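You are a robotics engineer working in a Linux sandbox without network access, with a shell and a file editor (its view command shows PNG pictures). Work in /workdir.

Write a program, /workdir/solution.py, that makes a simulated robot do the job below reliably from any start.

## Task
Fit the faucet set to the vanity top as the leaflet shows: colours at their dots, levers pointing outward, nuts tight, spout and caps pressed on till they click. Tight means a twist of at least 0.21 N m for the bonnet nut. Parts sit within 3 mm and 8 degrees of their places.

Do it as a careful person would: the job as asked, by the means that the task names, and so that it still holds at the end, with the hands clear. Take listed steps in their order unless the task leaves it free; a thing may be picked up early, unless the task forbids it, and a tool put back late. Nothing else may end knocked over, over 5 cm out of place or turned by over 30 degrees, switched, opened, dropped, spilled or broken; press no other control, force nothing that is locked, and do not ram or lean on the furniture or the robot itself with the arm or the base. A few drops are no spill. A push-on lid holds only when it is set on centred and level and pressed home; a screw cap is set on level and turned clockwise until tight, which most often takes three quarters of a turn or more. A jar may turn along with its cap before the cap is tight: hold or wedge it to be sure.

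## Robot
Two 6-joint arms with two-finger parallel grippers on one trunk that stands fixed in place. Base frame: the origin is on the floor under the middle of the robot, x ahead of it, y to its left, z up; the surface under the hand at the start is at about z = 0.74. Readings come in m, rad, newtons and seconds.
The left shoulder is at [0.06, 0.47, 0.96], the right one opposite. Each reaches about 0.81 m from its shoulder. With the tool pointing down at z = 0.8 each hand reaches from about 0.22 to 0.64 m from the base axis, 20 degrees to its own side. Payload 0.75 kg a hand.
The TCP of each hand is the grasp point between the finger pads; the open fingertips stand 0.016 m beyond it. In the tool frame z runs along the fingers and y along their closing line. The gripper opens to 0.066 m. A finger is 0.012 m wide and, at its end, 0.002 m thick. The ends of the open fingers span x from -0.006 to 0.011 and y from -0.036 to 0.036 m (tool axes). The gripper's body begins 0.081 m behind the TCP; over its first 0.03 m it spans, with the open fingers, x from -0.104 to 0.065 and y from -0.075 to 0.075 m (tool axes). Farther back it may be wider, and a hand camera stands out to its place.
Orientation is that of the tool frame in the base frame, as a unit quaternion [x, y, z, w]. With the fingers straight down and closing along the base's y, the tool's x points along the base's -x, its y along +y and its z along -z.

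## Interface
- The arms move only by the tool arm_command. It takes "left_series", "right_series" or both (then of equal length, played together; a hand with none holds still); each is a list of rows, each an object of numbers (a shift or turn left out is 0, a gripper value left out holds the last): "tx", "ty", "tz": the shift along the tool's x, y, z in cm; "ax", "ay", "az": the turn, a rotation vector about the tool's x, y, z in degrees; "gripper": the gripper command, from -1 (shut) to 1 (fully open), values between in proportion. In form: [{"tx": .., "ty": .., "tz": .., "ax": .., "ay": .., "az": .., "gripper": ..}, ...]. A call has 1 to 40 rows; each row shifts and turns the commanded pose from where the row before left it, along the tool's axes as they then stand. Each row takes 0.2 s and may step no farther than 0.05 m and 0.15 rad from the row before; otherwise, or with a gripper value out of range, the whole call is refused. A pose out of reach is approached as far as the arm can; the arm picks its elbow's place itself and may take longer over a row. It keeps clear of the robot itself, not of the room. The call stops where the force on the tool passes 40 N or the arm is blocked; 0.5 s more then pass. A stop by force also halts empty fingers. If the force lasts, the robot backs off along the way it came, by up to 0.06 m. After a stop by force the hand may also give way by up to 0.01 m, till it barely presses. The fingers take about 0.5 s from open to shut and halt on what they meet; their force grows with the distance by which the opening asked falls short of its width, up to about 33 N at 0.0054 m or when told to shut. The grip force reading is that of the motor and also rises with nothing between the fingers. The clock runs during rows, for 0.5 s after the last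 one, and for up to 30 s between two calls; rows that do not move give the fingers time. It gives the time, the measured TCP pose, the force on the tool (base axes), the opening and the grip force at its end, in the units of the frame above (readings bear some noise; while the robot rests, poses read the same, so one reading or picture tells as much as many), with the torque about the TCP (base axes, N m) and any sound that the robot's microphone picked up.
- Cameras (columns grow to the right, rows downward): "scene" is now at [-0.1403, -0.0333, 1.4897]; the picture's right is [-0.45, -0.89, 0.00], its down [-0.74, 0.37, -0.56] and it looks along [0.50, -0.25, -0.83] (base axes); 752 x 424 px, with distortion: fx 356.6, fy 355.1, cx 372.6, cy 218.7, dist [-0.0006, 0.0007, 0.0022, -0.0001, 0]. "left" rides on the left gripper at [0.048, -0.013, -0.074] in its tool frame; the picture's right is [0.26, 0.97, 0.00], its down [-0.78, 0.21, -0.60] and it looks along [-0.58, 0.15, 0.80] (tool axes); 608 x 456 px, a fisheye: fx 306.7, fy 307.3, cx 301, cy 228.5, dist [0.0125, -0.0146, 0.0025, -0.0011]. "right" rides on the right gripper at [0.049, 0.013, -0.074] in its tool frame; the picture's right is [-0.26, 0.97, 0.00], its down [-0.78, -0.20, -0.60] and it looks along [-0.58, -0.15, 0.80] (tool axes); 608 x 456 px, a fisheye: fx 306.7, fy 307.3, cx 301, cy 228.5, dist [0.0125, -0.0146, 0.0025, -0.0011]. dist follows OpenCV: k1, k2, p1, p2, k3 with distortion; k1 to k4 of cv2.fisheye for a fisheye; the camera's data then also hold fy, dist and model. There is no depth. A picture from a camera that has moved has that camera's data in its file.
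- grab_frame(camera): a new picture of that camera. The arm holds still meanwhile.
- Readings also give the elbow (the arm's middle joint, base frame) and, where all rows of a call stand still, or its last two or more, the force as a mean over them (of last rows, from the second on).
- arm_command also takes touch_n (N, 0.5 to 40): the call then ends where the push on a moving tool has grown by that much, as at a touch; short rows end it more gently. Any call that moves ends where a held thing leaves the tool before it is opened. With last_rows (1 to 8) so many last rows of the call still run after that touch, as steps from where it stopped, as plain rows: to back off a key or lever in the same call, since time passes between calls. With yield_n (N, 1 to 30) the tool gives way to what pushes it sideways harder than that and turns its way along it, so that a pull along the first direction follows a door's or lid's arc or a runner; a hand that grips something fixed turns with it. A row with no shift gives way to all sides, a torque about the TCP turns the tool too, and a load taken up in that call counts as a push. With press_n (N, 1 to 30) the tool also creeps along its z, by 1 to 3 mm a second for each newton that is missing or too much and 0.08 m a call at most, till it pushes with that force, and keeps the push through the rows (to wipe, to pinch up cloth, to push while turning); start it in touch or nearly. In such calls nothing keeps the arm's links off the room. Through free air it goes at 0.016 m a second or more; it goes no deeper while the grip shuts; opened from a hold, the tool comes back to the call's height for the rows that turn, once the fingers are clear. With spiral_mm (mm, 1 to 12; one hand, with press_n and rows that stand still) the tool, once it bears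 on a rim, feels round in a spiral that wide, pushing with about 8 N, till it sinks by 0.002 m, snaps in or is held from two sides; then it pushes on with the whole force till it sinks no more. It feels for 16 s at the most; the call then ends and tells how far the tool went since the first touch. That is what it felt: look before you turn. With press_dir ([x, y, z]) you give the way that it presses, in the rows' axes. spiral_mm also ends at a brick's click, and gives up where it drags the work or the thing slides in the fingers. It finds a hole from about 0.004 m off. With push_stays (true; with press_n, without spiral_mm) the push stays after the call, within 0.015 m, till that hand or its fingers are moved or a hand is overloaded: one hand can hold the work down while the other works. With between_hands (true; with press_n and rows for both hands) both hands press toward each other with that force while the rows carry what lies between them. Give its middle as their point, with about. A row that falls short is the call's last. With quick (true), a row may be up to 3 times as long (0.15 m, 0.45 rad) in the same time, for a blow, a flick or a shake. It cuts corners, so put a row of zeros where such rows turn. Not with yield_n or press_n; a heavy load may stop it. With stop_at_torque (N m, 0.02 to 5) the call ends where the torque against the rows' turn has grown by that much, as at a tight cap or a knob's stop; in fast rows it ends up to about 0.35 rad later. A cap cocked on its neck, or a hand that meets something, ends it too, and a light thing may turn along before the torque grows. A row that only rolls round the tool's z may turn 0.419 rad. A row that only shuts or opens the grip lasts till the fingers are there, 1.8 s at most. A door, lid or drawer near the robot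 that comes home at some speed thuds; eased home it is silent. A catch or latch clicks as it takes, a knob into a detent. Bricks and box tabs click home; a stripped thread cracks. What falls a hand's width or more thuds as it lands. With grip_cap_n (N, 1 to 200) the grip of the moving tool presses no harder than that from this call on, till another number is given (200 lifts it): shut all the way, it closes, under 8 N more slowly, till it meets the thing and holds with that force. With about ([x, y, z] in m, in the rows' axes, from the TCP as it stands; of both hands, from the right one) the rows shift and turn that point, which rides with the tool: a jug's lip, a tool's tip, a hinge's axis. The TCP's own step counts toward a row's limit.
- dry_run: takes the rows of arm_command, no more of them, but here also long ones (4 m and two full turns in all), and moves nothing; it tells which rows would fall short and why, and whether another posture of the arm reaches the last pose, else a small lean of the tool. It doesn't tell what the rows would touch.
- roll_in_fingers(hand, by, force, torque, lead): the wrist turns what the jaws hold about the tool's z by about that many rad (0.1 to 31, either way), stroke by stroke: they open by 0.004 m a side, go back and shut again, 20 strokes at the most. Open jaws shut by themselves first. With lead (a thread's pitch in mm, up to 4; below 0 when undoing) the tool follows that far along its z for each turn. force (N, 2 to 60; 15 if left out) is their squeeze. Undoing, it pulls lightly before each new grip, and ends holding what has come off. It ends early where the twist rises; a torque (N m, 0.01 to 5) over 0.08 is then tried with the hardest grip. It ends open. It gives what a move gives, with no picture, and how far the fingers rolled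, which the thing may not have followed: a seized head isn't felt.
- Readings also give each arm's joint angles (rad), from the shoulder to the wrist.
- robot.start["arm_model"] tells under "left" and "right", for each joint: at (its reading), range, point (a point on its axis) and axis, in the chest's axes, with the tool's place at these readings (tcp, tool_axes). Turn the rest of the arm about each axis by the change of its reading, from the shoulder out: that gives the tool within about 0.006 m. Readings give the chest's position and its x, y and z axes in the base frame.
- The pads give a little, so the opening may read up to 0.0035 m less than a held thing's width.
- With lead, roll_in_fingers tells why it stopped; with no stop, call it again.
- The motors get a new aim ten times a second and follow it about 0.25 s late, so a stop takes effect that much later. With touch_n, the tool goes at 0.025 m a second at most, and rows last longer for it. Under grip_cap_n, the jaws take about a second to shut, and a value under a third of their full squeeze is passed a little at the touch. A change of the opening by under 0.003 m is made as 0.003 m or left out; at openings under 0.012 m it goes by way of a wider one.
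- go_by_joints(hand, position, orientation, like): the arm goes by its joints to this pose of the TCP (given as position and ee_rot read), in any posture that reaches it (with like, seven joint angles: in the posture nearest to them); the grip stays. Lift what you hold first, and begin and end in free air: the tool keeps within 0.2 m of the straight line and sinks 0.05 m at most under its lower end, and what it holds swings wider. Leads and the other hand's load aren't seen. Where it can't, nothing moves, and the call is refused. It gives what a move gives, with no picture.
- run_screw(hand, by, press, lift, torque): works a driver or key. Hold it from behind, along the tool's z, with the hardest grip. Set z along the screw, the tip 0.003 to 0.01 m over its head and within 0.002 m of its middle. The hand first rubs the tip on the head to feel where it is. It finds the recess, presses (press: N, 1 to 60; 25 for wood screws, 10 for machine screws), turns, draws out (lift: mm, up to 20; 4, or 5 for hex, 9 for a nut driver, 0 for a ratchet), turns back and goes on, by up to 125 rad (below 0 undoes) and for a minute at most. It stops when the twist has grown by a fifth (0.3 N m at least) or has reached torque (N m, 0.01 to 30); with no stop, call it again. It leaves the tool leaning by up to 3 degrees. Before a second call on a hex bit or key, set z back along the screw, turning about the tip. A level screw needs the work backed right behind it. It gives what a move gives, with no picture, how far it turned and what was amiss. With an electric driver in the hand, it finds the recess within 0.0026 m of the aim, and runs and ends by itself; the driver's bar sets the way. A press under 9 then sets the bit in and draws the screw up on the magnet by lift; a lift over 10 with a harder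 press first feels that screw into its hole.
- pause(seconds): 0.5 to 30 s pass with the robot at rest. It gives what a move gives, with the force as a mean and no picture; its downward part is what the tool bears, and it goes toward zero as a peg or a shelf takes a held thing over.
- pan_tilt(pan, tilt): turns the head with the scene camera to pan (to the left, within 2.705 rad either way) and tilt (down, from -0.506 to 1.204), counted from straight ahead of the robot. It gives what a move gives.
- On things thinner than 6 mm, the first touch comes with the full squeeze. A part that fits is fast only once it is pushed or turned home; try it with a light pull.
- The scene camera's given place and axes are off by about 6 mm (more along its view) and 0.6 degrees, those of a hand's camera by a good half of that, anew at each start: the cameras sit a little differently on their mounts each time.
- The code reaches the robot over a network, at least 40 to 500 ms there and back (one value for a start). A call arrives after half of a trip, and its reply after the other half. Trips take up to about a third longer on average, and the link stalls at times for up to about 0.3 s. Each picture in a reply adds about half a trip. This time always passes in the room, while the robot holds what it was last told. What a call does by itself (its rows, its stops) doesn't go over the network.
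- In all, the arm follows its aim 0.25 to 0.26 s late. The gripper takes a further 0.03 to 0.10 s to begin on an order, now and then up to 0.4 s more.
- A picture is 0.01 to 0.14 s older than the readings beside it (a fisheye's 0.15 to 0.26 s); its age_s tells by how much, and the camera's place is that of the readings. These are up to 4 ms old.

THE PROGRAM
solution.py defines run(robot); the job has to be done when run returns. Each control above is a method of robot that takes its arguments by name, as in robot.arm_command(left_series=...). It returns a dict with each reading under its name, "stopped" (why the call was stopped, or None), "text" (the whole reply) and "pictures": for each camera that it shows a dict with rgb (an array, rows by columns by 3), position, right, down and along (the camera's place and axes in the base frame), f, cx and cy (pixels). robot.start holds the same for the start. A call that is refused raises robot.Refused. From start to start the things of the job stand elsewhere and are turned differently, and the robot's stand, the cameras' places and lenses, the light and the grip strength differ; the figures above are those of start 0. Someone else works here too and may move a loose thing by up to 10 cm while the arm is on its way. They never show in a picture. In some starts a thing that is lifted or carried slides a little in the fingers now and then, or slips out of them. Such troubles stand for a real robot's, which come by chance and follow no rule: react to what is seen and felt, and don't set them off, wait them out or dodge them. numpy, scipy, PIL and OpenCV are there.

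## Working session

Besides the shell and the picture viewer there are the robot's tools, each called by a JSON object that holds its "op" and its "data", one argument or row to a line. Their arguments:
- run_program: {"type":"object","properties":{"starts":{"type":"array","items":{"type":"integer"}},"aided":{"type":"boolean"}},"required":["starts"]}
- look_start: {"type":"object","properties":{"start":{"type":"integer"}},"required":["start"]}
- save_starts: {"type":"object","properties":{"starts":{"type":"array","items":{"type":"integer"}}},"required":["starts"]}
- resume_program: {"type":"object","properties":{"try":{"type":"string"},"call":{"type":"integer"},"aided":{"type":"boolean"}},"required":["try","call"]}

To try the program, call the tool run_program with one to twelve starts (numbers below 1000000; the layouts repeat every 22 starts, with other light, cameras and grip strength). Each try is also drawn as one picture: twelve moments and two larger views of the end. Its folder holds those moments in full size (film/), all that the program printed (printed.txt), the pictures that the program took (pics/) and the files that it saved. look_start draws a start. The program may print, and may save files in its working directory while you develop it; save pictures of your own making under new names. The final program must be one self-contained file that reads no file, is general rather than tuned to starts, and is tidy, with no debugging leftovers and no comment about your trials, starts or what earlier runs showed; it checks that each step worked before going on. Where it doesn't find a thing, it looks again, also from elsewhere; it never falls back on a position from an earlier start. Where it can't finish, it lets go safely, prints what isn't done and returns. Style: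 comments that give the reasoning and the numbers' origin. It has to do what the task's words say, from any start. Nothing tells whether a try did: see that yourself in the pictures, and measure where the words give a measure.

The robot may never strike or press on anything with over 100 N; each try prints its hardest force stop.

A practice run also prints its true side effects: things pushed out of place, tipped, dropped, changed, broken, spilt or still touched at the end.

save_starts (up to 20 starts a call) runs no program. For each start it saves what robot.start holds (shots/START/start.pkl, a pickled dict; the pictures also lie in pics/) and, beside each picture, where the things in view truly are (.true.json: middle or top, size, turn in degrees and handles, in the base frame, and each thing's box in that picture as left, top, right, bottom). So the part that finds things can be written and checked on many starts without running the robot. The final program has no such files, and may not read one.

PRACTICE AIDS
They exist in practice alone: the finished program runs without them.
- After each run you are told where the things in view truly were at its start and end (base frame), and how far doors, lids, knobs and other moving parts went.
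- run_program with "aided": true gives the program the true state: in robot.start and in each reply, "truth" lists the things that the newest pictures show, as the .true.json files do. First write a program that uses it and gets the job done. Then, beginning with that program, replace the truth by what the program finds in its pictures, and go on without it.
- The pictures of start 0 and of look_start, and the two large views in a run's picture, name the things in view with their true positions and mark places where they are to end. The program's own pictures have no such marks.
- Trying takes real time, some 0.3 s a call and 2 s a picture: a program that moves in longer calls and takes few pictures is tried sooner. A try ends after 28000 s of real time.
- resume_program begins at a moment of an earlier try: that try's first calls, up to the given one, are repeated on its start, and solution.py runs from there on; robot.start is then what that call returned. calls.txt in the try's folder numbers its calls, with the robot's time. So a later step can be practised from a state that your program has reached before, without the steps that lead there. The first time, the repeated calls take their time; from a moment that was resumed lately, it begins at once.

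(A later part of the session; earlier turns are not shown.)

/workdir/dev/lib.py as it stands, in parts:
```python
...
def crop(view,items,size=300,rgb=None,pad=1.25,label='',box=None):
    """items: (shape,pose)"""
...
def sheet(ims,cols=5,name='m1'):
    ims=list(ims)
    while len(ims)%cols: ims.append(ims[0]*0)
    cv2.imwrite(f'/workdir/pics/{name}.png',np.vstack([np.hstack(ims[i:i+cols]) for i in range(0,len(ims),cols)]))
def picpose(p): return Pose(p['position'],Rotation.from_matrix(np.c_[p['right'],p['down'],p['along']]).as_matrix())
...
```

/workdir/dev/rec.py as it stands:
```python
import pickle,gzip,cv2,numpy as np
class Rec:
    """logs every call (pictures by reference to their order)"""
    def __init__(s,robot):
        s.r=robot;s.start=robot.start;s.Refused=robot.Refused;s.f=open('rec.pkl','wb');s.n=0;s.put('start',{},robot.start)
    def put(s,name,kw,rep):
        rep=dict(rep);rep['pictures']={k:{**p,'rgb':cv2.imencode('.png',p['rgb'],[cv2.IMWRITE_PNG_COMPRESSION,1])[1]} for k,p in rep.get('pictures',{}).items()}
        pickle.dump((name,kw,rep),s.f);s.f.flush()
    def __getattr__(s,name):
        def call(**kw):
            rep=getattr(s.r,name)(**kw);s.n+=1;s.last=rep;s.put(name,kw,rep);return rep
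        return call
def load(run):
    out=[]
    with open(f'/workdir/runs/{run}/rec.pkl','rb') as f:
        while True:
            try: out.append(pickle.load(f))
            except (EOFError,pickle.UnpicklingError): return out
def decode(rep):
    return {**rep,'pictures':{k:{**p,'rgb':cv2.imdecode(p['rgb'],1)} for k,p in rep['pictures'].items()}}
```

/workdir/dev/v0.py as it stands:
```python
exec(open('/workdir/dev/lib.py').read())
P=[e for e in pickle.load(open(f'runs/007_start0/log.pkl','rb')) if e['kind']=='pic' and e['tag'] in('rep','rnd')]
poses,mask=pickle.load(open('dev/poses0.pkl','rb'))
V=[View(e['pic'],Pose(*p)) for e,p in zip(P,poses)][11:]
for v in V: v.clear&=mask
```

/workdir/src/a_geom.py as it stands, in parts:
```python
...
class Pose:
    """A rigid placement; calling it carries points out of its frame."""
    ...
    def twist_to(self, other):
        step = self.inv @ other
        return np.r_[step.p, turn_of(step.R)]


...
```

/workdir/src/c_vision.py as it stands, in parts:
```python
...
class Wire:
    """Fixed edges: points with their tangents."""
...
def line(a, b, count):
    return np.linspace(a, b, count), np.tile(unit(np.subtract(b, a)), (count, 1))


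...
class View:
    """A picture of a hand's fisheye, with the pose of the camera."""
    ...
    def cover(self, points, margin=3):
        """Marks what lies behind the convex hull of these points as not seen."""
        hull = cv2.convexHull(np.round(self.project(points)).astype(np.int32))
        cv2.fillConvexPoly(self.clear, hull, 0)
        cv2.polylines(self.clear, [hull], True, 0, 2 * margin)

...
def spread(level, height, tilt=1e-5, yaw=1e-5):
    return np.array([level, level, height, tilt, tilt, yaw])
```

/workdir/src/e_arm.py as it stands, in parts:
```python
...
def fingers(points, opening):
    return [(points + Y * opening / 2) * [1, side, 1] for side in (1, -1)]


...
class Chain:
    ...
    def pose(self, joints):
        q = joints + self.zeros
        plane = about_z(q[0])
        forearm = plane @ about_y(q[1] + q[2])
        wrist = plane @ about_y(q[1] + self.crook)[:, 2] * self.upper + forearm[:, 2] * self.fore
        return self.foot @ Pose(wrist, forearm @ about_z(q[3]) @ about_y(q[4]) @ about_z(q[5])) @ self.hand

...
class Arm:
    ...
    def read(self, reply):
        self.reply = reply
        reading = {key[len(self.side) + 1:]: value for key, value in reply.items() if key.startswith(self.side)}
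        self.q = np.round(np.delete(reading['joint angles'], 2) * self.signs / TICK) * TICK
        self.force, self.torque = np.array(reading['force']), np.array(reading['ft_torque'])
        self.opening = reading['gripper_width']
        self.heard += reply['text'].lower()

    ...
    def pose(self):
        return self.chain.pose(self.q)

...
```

View /workdir/pics/m1.png

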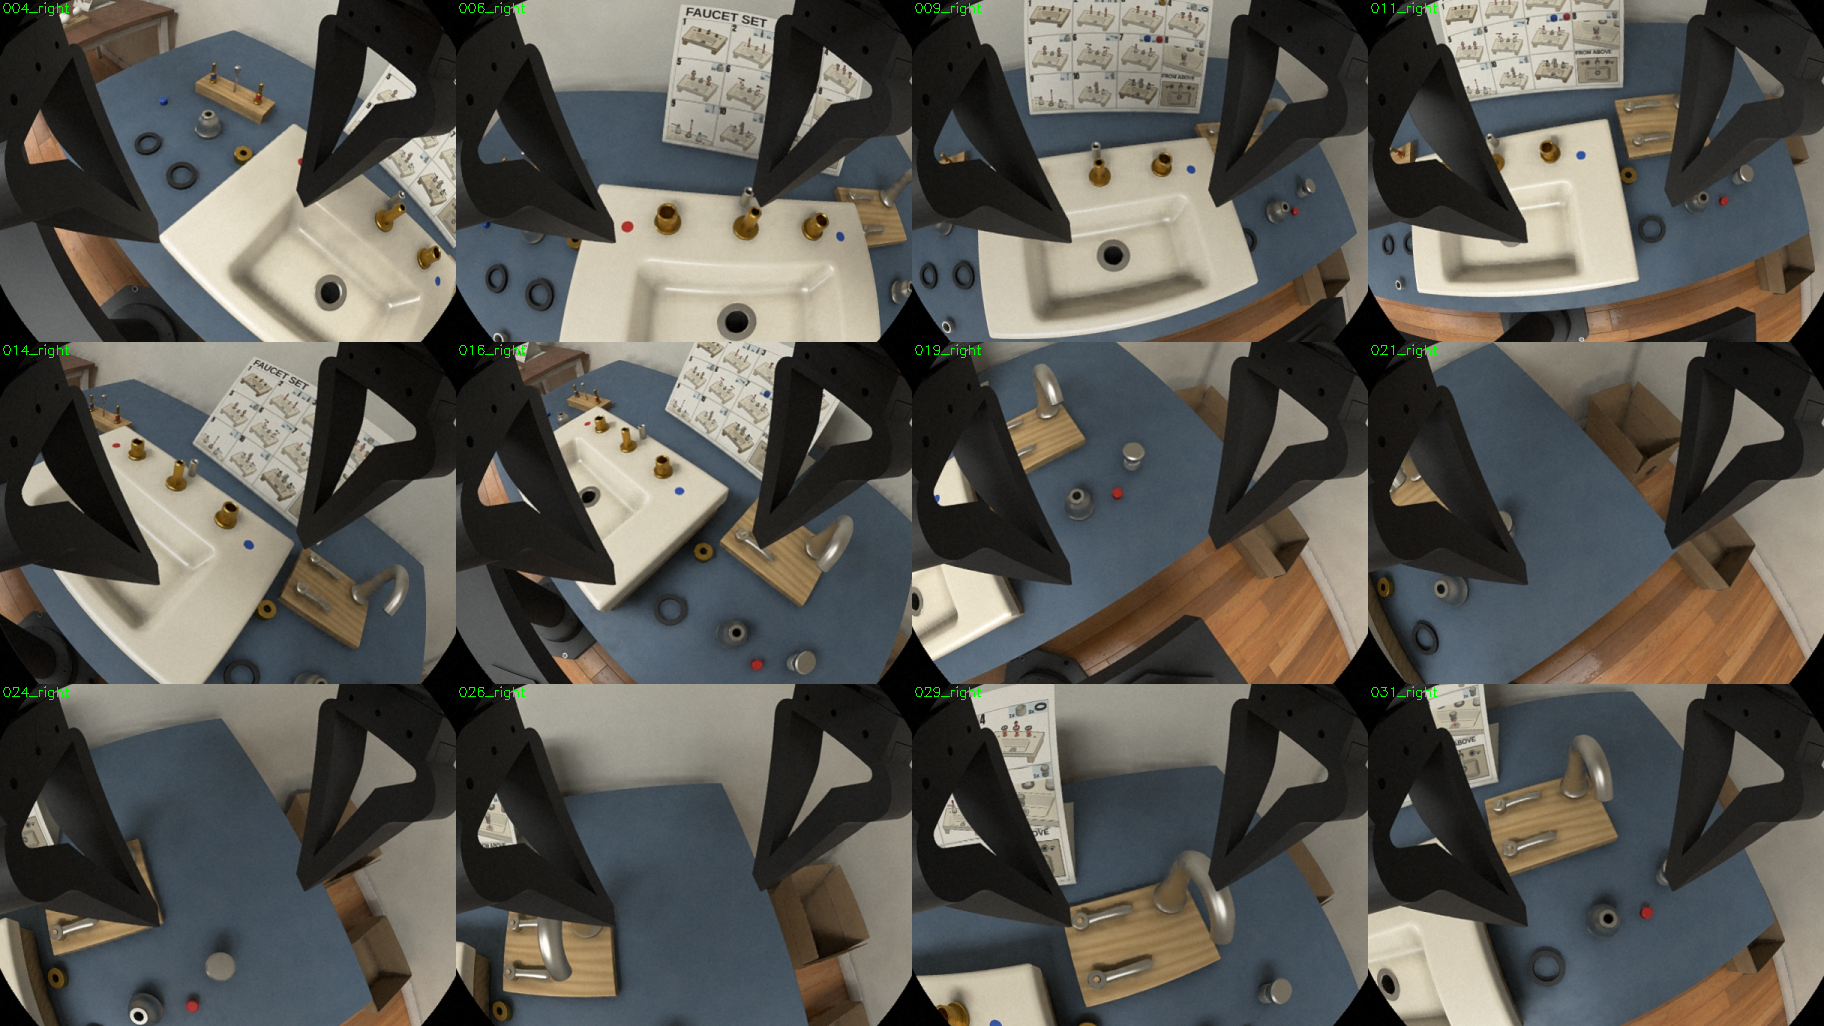

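```bash
cd /workdir && python3 -c "
import pickle,numpy as np
T=pickle.load(open('dev/truth.pkl','rb'))
print(T[0][0])
for s in range(22):
    print(s,' '.join('%s(%.2f,%.2f)'%(''.join(w[0] for w in t['name'].replace('-',' ').split()),*t['centre'][:2]) for t in T[s]))
"; ls pics; cat shots/0/pics/000_right.true.json | head -c 1500
```

```text
{'name': 'red-banded cartridge', 'centre': [0.458, -0.014, 0.782], 'size': [0.021, 0.021, 0.073], 'yaw': -122.0, 'tilt': 0, 'foot_top_z': [0.746, 0.819]}
0 rbc(0.46,-0.01) hb(0.36,0.06) fl(0.53,-0.60) bbc(0.52,0.09) hb(0.34,-0.66) fl(0.61,-0.61) br(0.24,-0.04) br(0.29,-0.55) br(0.23,0.10) ss(0.29,0.07) lp(0.49,0.04) ds(0.34,-0.77) bn(0.36,-0.07) ric(0.23,-0.69) bic(0.33,0.16) fs(0.56,-0.70)
1 rbc(0.63,0.12) hb(0.51,0.15) fl(0.55,-0.50) bbc(0.61,0.24) hb(0.41,-0.56) fl(0.63,-0.50) br(0.40,0.10) br(0.38,-0.46) br(0.40,0.20) ss(0.30,0.15) lp(0.62,0.18) ds(0.44,-0.69) bn(0.51,0.05) ric(0.40,-0.63) bn(0.49,-0.44) bic(0.50,0.28)
2 rbc(0.59,0.16) hb(0.48,0.22) fl(0.54,-0.48) bbc(0.60,0.28) hb(0.35,-0.52) fl(0.61,-0.45) br(0.30,0.11) br(0.40,-0.41) br(0.32,0.25) ss(0.39,0.14) lp(0.60,0.22) ds(0.33,-0.60) bn(0.42,0.09) ric(0.35,-0.47) bn(0.42,-0.48) bic(0.49,0.29)
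3 rbc(0.57,0.04) hb(0.48,0.05) fl(0.53,-0.67) bbc(0.62,0.15) hb(0.39,-0.67) fl(0.60,-0.65) br(0.39,-0.04) br(0.37,-0.58) br(0.39,0.09) ss(0.32,-0.08) lp(0.59,0.09) ds(0.44,-0.76) bn(0.46,-0.03) ric(0.29,-0.67) bic(0.45,0.16) fs(0.59,-0.76)
4 rbc(0.62,0.08) hb(0.52,0.13) fl(0.65,-0.56) bbc(0.68,0.18) hb(0.53,-0.50) fl(0.73,-0.55) br(0.44,-0.01) br(0.45,-0.50) br(0.43,0.09) ss(0.34,0.08) lp(0.65,0.13) ds(0.47,-0.63) bn(0.52,0.01) ric(0.37,-0.53) bn(0.39,-0.48) bic(0.45,0.19)
5 rbc(0.53,0.12) hb(0.41,0.23) fl(0.52,-0.44) bbc(0.51,0.24) hb(0.43,-0.55) fl(0.60,-0.43) br(0.33,0.09) br(0.27,-0.45) br(0.27,0.24) ss(0.24,0.11) lp(0.52,0.18) ds(0.33,-0.62) bn(0.40,0.14) ric(0.36,-0.54) bn(0.36,-0.39) bic(0.31,0.17)
6 rbc(0.56,0.03) hb(0.41,0.13) fl(0.48,-0.51) bbc(0.52,0.14) hb(0.35,-0.62) fl(0.56,-0.53) br(0.33,0.05) br(0.30,-0.53) br(0.31,0.14) ss(0.25,0.02) lp(0.54,0.09) ds(0.33,-0.72) bn(0.42,-0.00) ric(0.24,-0.64) bic(0.43,0.06) fs(0.50,-0.62)
7 rbc(0.61,0.13) hb(0.41,0.20) fl(0.50,-0.49) bbc(0.60,0.25) hb(0.37,-0.52) fl(0.58,-0.49) br(0.31,0.11) br(0.26,-0.41) br(0.32,0.27) ss(0.24,0.15) lp(0.61,0.19) ds(0.42,-0.60) bn(0.49,0.17) ric(0.33,-0.45) bn(0.41,-0.40) bic(0.41,0.27)
8 rbc(0.55,-0.04) hb(0.43,0.10) fl(0.45,-0.62) bbc(0.56,0.08) hb(0.30,-0.67) br(0.31,-0.05) br(0.27,0.11) ss(0.25,0.03) lp(0.56,0.02) ds(0.35,-0.74) bn(0.37,0.03) ric(0.21,-0.63) bic(0.45,0.04) fs(0.52,-0.70) db(0.56,0.02)
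9 rbc(0.55,0.05) hb(0.45,0.12) fl(0.46,-0.57) bbc(0.53,0.17) hb(0.36,-0.61) fl(0.54,-0.58) br(0.28,0.01) br(0.28,-0.57) br(0.30,0.14) ss(0.36,0.06) lp(0.54,0.11) ds(0.32,-0.69) bn(0.46,-0.00) ric(0.38,-0.54) bn(0.27,-0.48) bic(0.38,0.11)
10 rbc(0.53,-0.01) hb(0.41,0.12) fl(0.48,-0.59) bbc(0.59,0.10) hb(0.38,-0.60) fl(0.56,-0.58) br(0.30,-0.00) br(0.28,-0.51) br(0.31,0.14) ss(0.28,0.08) lp(0.56,0.05) ds(0.36,-0.69) bn(0.41,0.04) ric(0.32,-0.59) bic(0.46,0.19) fs(0.54,-0.68)
11 rbc(0.51,-0.01) hb(0.41,0.05) fl(0.45,-0.57) bbc(0.55,0.10) hb(0.31,-0.66) fl(0.53,-0.57) br(0.29,-0.06) br(0.24,0.11) ss(0.28,0.03) lp(0.53,0.04) ds(0.29,-0.74) bn(0.43,-0.04) ric(0.23,-0.64) bn(0.35,-0.56) bic(0.31,0.18) fs(0.50,-0.67)
12 rbc(0.56,-0.16) hb(0.45,0.00) fl(0.48,-0.63) bbc(0.55,-0.04) hb(0.38,-0.72) fl(0.56,-0.63) br(0.37,-0.09) br(0.26,-0.59) br(0.33,0.02) ss(0.26,-0.05) lp(0.56,-0.10) ds(0.42,-0.83) bn(0.46,-0.10) ric(0.25,-0.69) bn(0.36,-0.63) bic(0.39,0.12)
13 rbc(0.54,0.03) hb(0.43,0.13) fl(0.57,-0.54) bbc(0.59,0.14) hb(0.45,-0.62) fl(0.65,-0.54) br(0.37,0.04) br(0.32,-0.48) br(0.29,0.15) ss(0.28,-0.01) lp(0.57,0.09) ds(0.26,-0.67) bn(0.46,0.02) ric(0.35,-0.63) bic(0.36,0.21) fs(0.62,-0.64)
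14 rbc(0.62,0.08) hb(0.51,0.15) fl(0.61,-0.52) bbc(0.62,0.20) hb(0.48,-0.46) fl(0.69,-0.53) br(0.43,0.04) br(0.30,-0.52) br(0.40,0.13) ss(0.33,0.17) lp(0.62,0.14) ds(0.49,-0.63) bn(0.52,0.06) ric(0.30,-0.61) bn(0.41,-0.53) bic(0.40,0.24)
15 rbc(0.53,0.07) hb(0.44,0.10) fl(0.56,-0.55) bbc(0.53,0.18) hb(0.41,-0.61) fl(0.63,-0.59) br(0.34,-0.00) br(0.25,-0.55) br(0.34,0.12) ss(0.23,0.11) lp(0.53,0.12) ds(0.34,-0.67) bn(0.42,-0.00) ric(0.27,-0.62) bic(0.42,0.19) fs(0.55,-0.66)
16 rbc(0.59,-0.17) hb(0.45,0.01) fl(0.55,-0.65) bbc(0.56,-0.05) fl(0.63,-0.68) br(0.33,-0.09) br(0.31,-0.65) br(0.32,0.07) ss(0.26,-0.01) lp(0.57,-0.11) ds(0.42,-0.67) bn(0.42,-0.08) ric(0.35,-0.75) bic(0.48,-0.05) fs(0.56,-0.76) db(0.57,-0.11)
17 rbc(0.59,0.06) hb(0.43,0.10) fl(0.49,-0.56) bbc(0.58,0.18) hb(0.36,-0.60) fl(0.57,-0.56) br(0.29,0.01) br(0.29,-0.51) br(0.34,0.11) ss(0.23,0.11) lp(0.58,0.12) ds(0.37,-0.70) bn(0.40,0.01) ric(0.23,-0.65) bic(0.36,0.22) fs(0.53,-0.66)
18 rbc(0.53,-0.11) hb(0.41,0.00) fl(0.53,-0.68) bbc(0.50,0.01) hb(0.36,-0.73) br(0.31,-0.10) br(0.28,-0.61) br(0.29,0.05) ss(0.26,-0.03) lp(0.52,-0.05) ds(0.34,-0.81) bn(0.42,-0.11) ric(0.26,-0.77) bic(0.38,0.07) fs(0.52,-0.79) db(0.52,-0.05)
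19 rbc(0.58,-0.01) hb(0.43,0.03) fl(0.59,-0.64) bbc(0.52,0.09) hb(0.43,-0.75) fl(0.66,-0.68) br(0.35,-0.12) br(0.30,-0.63) br(0.31,0.04) ss(0.24,-0.03) lp(0.55,0.04) ds(0.30,-0.79) bn(0.43,-0.08) ric(0.24,-0.71) bn(0.41,-0.62) bic(0.37,0.03)
20 rbc(0.56,-0.03) hb(0.44,-0.03) fl(0.46,-0.62) bbc(0.58,0.09) hb(0.36,-0.65) fl(0.54,-0.59) br(0.21,-0.03) br(0.29,-0.56) br(0.35,0.07) ss(0.25,0.04) lp(0.57,0.03) ds(0.28,-0.67) bn(0.36,-0.00) ric(0.22,-0.67) bic(0.45,0.10) fs(0.53,-0.70)
21 rbc(0.56,-0.01) hb(0.41,0.13) fl(0.55,-0.57) bbc(0.58,0.11) hb(0.37,-0.60) fl(0.62,-0.59) br(0.31,0.01) br(0.28,-0.56) br(0.31,0.16) ss(0.24,0.05) lp(0.57,0.05) ds(0.25,-0.71) bn(0.45,0.04) ric(0.34,-0.66) bic(0.52,0.19) fs(0.56,-0.68)
m1.png
m2.png
{"time_s": 0.0, "things": [{"name": "red-banded cartridge", "centre": [0.458, -0.014, 0.782], "size": [0.021, 0.021, 0.073], "yaw": -122.0, "tilt": 0, "foot_top_z": [0.746, 0.819]}, {"name": "handle bell", "centre": [0.362, 0.064, 0.763], "size": [0.051, 0.051, 0.046], "yaw": -74.0, "tilt": 0, "foot_top_z": [0.74, 0.786], "box": [440, 56, 491, 104]}, {"name": "faucet lever", "centre": [0.528, -0.6, 0.766], "size": [0.084, 0.024, 0.016], "yaw": -97.0, "tilt": 2, "foot_top_z": [0.756, 0.775]}, {"name": "blue-banded cartridge", "centre": [0.522, 0.088, 0.782], "size": [0.021, 0.021, 0.073], "yaw": -122.0, "tilt": 0, "foot_top_z": [0.746, 0.819]}, {"name": "handle bell", "centre": [0.34, -0.662, 0.763], "size": [0.051, 0.051, 0.046], "yaw": -75.0, "tilt": 0, "foot_top_z": [0.74, 0.786], "box": [15, 176, 44, 210]}, {"name": "faucet lever", "centre": [0.607, -0.61, 0.766], "size": [0.084, 0.024, 0.016], "yaw": -97.0, "tilt": 2, "foot_top_z": [0.756, 0.775], "box": [115, 292, 130, 307]}, {"name": "base ring", "centre": [0.238, -0.037, 0.744], "size": [0.053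, 0.053, 0.008], "yaw": -73.0, "tilt": 0, "foot_top_z": [0.74, 0.748], "box": [344, -34, 398, 14]}, {"name": "base ring", "centre": [0.294, -0.549, 0.744], "size": [0.053, 0.053, 0.008], "yaw": -91.0, "tilt": 0, "foot_top_z": [0.74, 0.748]}, {"name": "base ring", "centre": [0.23, 0.096, 0.744], "size": [0.053, 0.053, 0.008], "yaw": -101.0, "tilt": 0, "foot_top_z": [0.74, 0.748], "box": [440, -48, 502, 9]}, {"name": "seal sleeve", 
```

```bash
cd /workdir && cat dev/a9.py dev/a10.py dev/a11.py; cat runs/008_start1/out.txt | tail -34
```

```text
exec(open('/workdir/dev/v0.py').read())
at=lambda sh,p: Group((sh,np.array([p['x'],p['y'],p['z']])*MM))
dot=lambda p: at(Wire(circle(p['r']*MM,0,np.arange(24)*np.pi/12)),p)
stub=lambda p: at(Lathe((p['ri'],0),(p['rf'],0),(p['rf'],p['hf']),(p['ro'],p['hf']),(p['ro'],p['h']),(p['ri'],p['h'])),p)
tube=lambda p: at(Lathe((p['ri'],0),(p['ro'],0),(p['ro'],p['h']),(p['ri'],p['h'])),p)
drain=lambda p: at(Wire(circle(p['r']*MM,0,np.arange(48)*np.pi/24),circle(p['ri']*MM,p['h']*MM,np.arange(36)*np.pi/18)),p)
z=dict(x=0,y=0,z=0);ims=[]
for n,mk,par,c,fx in (('red',dot,dict(z,r=8),(.417,-.148,.825),()),('blue',dot,dict(z,r=8),(.415,-.452,.825),()),
   ('hot',stub,dict(z,ri=9,rf=17.5,hf=3,ro=11.5,h=28),(.429,-.199,.825),()),('cold',stub,dict(z,ri=9,rf=17.5,hf=3,ro=11.5,h=28),(.428,-.402,.825),()),
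   ('shank',stub,dict(z,ri=5,rf=17.5,hf=3,ro=7.5,h=44),(.4285,-.3005,.825),()),('guide',tube,dict(z,ri=3.5,ro=6.5,h=30),(.467,-.3005,.825),('z',)),('drain',drain,dict(z,r=27,ri=15.5,h=0),(.3105,-.301,.775),())):
    print(n,c,end=' ');obs=[[v,Pose(c)] for v in V];p=multifit(mk,par,obs,fixed=fx,sig=3)
    v=min([v for v in V if v.shows(v.outline(mk(p),Pose(c))[1]).all()],key=lambda v:norm(v.pose.p-c));ims.append(crop(v,[(mk(p),Pose(c))],220))
for n,a,b in (('back',(.475,-.13,.825),(.475,-.47,.825)),('front',(.21,-.13,.825),(.21,-.47,.825)),('left',(.23,-.102,.825),(.46,-.102,.825)),('right',(.23,-.5,.825),(.46,-.5,.825))):
    c=(np.array(a)+b)/2;out=unit(np.cross(np.subtract(b,a),Z));out*=np.sign(out@(c-[.35,-.3,0]))
    mk=lambda p: Wire(line(a-c+(out*p['a']+Z*p['za'])*MM,b-c+(out*p['b']+Z*p['zb'])*MM,60))
    print(n,a,end=' ');multifit(mk,dict(a=0,b=0,za=-2,zb=-2),[[v,Pose(c)] for v in V if (v.pose.p-c)@out<-0.02],sig=5,reaches=(10,8,5,3,2,1.2))
sheet(ims,7)
import sys,pickle,glob;sys.path.insert(0,'/workdir/dev')
from kin import *
np.set_printoptions(precision=2,suppress=True,linewidth=200)
for run,side in (('007_start0','right'),('007_start22','right'),('005_start0','right'),('006_start0','left')):
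    L=pickle.load(open(f'runs/{run}/log.pkl','rb'))
    k=Kin(L[0]['rep'],side);E=[];T=[];Q=[];M=[]
    for e in L:
        if e['kind']!='go' or e['side']!=side: continue
        r=e['rep'];q=np.array(r[side+'_joint angles'])[IDX]
        qc=k.ik(e['p'],e['R'],q);p=k.fk(q)[0];F=np.array(r[side+'_force']);w=k.P[4]
        tau=[-np.cross(w-k.P[j],F)@k.A[j] for j in range(3)]+[-np.array(r[side+'_ft_torque'])@k.A[j] for j in range(3,6)]
        E.append((qc-q)*1000);T.append(tau);Q.append(q)
    E=np.array(E);T=np.array(T);Q=np.array(Q)
    print(run,len(E),'tick',[ (round(t,5),round(abs(np.exp(2j*np.pi*Q/t).mean()),2)) for t in (0.001534,0.0017453)])
    for j in range(6):
        c=np.polyfit(T[:,j],E[:,j],1);print(j,c,'res %.1f'%np.std(E[:,j]-np.polyval(c,T[:,j])),np.percentile(T[:,j],[5,95]),np.percentile(E[:,j],[5,95]))
    if run=='007_start0':
        for i in range(24,72,2): print(i,(Q[i]-Q[i-1]).round(1),E[i].round(0),T[i][:3],Q[i][1:3])
exec(open('/workdir/dev/v0.py').read())
dot=lambda p: Group((Wire(circle(p['r']*MM,0,np.arange(24)*np.pi/12)),np.array([p['x'],p['y'],p['z']])*MM))
for g in (1,1.5,2.2):
    W=[View({**e['pic'],'rgb':255*(e['pic']['rgb']/255.)**g},Pose(*p)) for e,p in zip(P,poses)][11:]
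    for v in W: v.clear&=mask
    multifit(dot,dict(x=1.8,y=-1.6,z=0,r=8),[[v,Pose((.415,-.452,.825))] for v in W])
[ 315.96  -55.16 1007.87] [ 1.02  0.47  1.1  -0.02  1.59  0.  ] [-0.74 -1.63 -7.66]
[ 441.94 -114.29 1022.97] [0.75 0.59 0.83 0.   1.67 0.4 ] [ 1.92 -0.93 -1.83]
[ 394.07 -200.84 1074.43] [0.63 0.36 1.05 0.1  1.88 0.62] [-0.46 -0.19 -3.05]
[ 388.72 -360.73 1100.18] [0.21 0.12 1.33 0.21 1.94 0.15] [-0.73  0.08 -3.91]
[ 351.61 -352.65 1009.83] [ 0.53 -0.24  2.03 -0.24  1.2  -0.25] [-1.74  0.4  -0.81]
[ 378.9  -485.53 1045.85] [-0.06 -0.13  1.77  0.01  1.5  -1.06] [ 1.58 -1.78 -1.25]
[ 276.28 -552.39 1015.51] [-0.36 -0.24  2.    0.01  1.64 -0.01] [-0.48  1.87 -0.02]
[ 327.12 -733.32  995.55] [-0.75  0.25  1.5  -0.08  1.66 -0.31] [-2.93 -2.69 -3.36]
[ 485.68 -698.09  995.26] [-0.46  0.6   0.91 -0.06  1.8  -0.34] [ 2.64  1.78 -0.14]
[ 552.81 -721.54 1004.56] [-0.47  0.78  0.55  0.    1.76 -0.58] [ 1.18 -2.39  0.06]
[ 561.68 -514.79  988.87] [-0.08  0.54  1.04 -0.01  1.56 -0.01] [ 1.54  2.55 -4.24]
[ 427.79 -521.08  995.55] [-0.14  0.23  1.52  0.    1.65  0.01] [-1.58 -0.05 -2.84]
[287.35 197.21 995.55] [-0.82  0.17  1.6  -0.11  1.61 -0.44] [ 0.93 -1.5  -0.26]
[435.75 252.36 995.26] [-0.49  0.38  1.28 -0.06  1.65 -0.33] [-0.82  2.82 -2.18]
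[531.32 167.42 985.65] [-0.58  0.8   0.57  0.01  1.72 -0.39] [-2.18 -4.    1.09]
[447.74  53.16 990.34] [-0.83  0.66  0.85  0.02  1.44 -0.59] [ 0.9   0.72 -5.24]
[448.1  147.15 985.09] [-0.61  0.68  0.82 -0.21  1.8   0.34] [2.8  2.86 2.01]
[237.54   0.46 992.12] [-1.24  0.66  0.82  0.07  1.82 -0.42] [-4.24  1.48  0.33]
[ 339.17   -8.57 1041.41] [-1.03  0.61  0.75 -0.01  1.57  0.4 ] [ 3.99  0.53 -3.83]
[ 295.72  -51.81 1049.99] [-1.16  0.61  0.74  0.02  1.48 -0.51] [-0.51 -3.02 -1.82]
[-1.2 -1.7 -3.9] [ 0.4 -0.2  0.3] [0.4 1.2 1.5] [ 0.1 -0.5 -1. ] [0.3 0.4 2.8] 
[-1.6 -0.3 -3.1] [-1.8 -0.6 -3. ] [ 0.   0.7 -0.8] [-0.3  0.5  0.6] [-1.  -0.1 -0.4] 
[-0.6 -1.   0.8] [ 0.9 -0.5  0.1] [ 0.4 -0.1 -0.3] [ 0.1 -0.5 -1.3] [-0.2  0.4 -0.6] 
[0.1 0.7 0.1] [ 0.7  0.6 -0.3] [-0.7  0.1 -1.7] [-0.5 -0.3 -1. ] [-1.   0.9  0.3] 
[ 0.  -1.3  3.1] [1.7 0.9 0.6] [-1.5  0.4 -2.6] [-0.7 -1.1 -1.5] [0.8 0.9 1.6] 
[1.  0.1 1.2] [-0.6 -0.  -0.9] [-0.5 -0.6  0.9] [-0.2  0.1 -0.5] [-0.6  0.2 -0.6] 
[-0.1 -1.2 -1.8] [ 2.1 -0.4  0.4] [ 0.2  0.3 -4.3] [-0.2 -0.4 -2.4] [ 0.1 -0.6  2.1] 
[-0.6  1.   0.3] [ 1.4 -1.2  0.9] [-0.7  0.9 -1.3] [-1.3 -0.3 -4.6] [-0.5 -1.4 -1.7] 
[ 0.9  0.8 -1.3] [-0.5 -0.2 -3.2] [-0.4 -0.5 -3.2] [-0.6  0.5 -0.1] [0.2 0.7 2.5] 
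[-1.8 -1.3 -0.6] [-0.1  1.1  1.4] [ 0.4  1.  -0.1] [-0.4  0.  -7.6] [-1.4 -0.6 -0.3] 
[ 1.5 -1.5 -1.9] [-1.4  1.3  1.5] [ 0.2 -1.2  0.5] [0.5 1.4 0.3] [0.9 0.9 1.3] 
[-1.7 -0.8 -1.5] [0.6 1.6 1.6] [-0.8 -0.2  0.2] [0.5 0.3 0.4] [-0.3 -0.7 -2.4] 
```

```bash
cd /workdir && cat > dev/b1.py <<'EOF'
exec(open('/workdir/dev/lib.py').read())
import rec,time
ims=[]
def finger_wire(opening):
    return Wire(*[line(*f,n) for a,b,n in FINGER_EDGES for f in fingers(np.array([a,b])*MM,opening)])
for s in (1,4,7,8,12,18):
    L=rec.load(f'008_start{s}')
    class Rb: start=rec.decode(L[0][2])
    for side in ('right','left'):
        arm=Arm(Rb,side);P=[rec.decode(r)['pictures'][side] for n,k,r in L if n=='grab_frame' and k['camera']==side]
        p0=Rb.start['pictures'][side];mount=arm.pose.inv@picpose(p0)
        mean=np.sqrt(np.mean([p['rgb'].astype(np.float32)**2 for p in P[:4]],0))
        v=View({**p0,'rgb':mean},mount);v.grain=3;w=finger_wire(arm.opening)
        m=v.fit(w,Pose(),spread(3*MM,3*MM,.2*DEG,.2*DEG),reaches=(20,14,10,6,4,2,1.5,1.2))
        print(s,side,mount.p*1000,Pose().twist_to(m.pose)*1000,m.score,m.seen)
        ims.append(crop(v,[(w,m.pose)],400,box=(304,260,220)))
        for sh in (FINGER_BLADE,FINGER_ROOT):
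            for f in fingers(sh,arm.opening): v.cover(m.pose(f))
        ims[-1]=crop(v,[(w,m.pose)],400,box=(304,228,304),rgb=v.rgb+(v.clear==0)[...,None]*[40,0,0])
sheet(ims[:8],4)
EOF
python3 dev/b1.py
```

```text
1 right [ 48.35  13.5  -74.36] [ 2.64  1.25  1.75 -0.88 -0.48  2.98] 0.8640817947289835 1.0
1 left [ 49.02 -12.8  -73.47] [ 5.36 -1.32  1.18  2.72  0.42 -2.63] 0.8562960599630448 1.0
4 right [ 49.43  12.84 -74.81] [ 1.82  1.59 -2.47  0.19 -0.7  -4.92] 0.8905025981478657 1.0
4 left [ 48.69 -12.87 -73.82] [-1.45 -1.9   3.21  3.06 -0.75 -6.83] 0.8552641990943992 1.0
7 right [ 48.68  13.79 -74.25] [-0.27 -0.62 -1.88  3.42 -2.24 -1.04] 0.8589179081830788 1.0
7 left [ 48.58 -13.18 -73.8 ] [-1.03 -3.18 -2.15  2.2  -2.13  1.1 ] 0.8452577755183833 1.0
8 right [ 48.69  12.33 -74.38] [ 0.61 -2.73  1.84 -1.19  0.75  2.18] 0.8614357736191992 1.0
8 left [ 48.28 -12.43 -73.81] [-4.61 -1.15  3.24 -2.   -1.2   2.56] 0.7954423545841272 1.0
12 right [ 48.79  13.53 -75.06] [-1.78 -4.57  2.98 -1.11 -1.92 -0.18] 0.8639298078861217 1.0
12 left [ 48.59 -13.23 -73.62] [-0.48  1.05  0.04  2.91 -1.31 -2.01] 0.8391931832759882 1.0
18 right [ 48.54  13.26 -74.49] [-1.65 -4.47  7.45 -0.36  1.07  2.98] 0.8232604053477224 1.0
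18 left [ 48.2  -13.17 -73.37] [ 0.02 -1.33  2.8   0.03 -1.29 -1.6 ] 0.819411543942604 1.0
```

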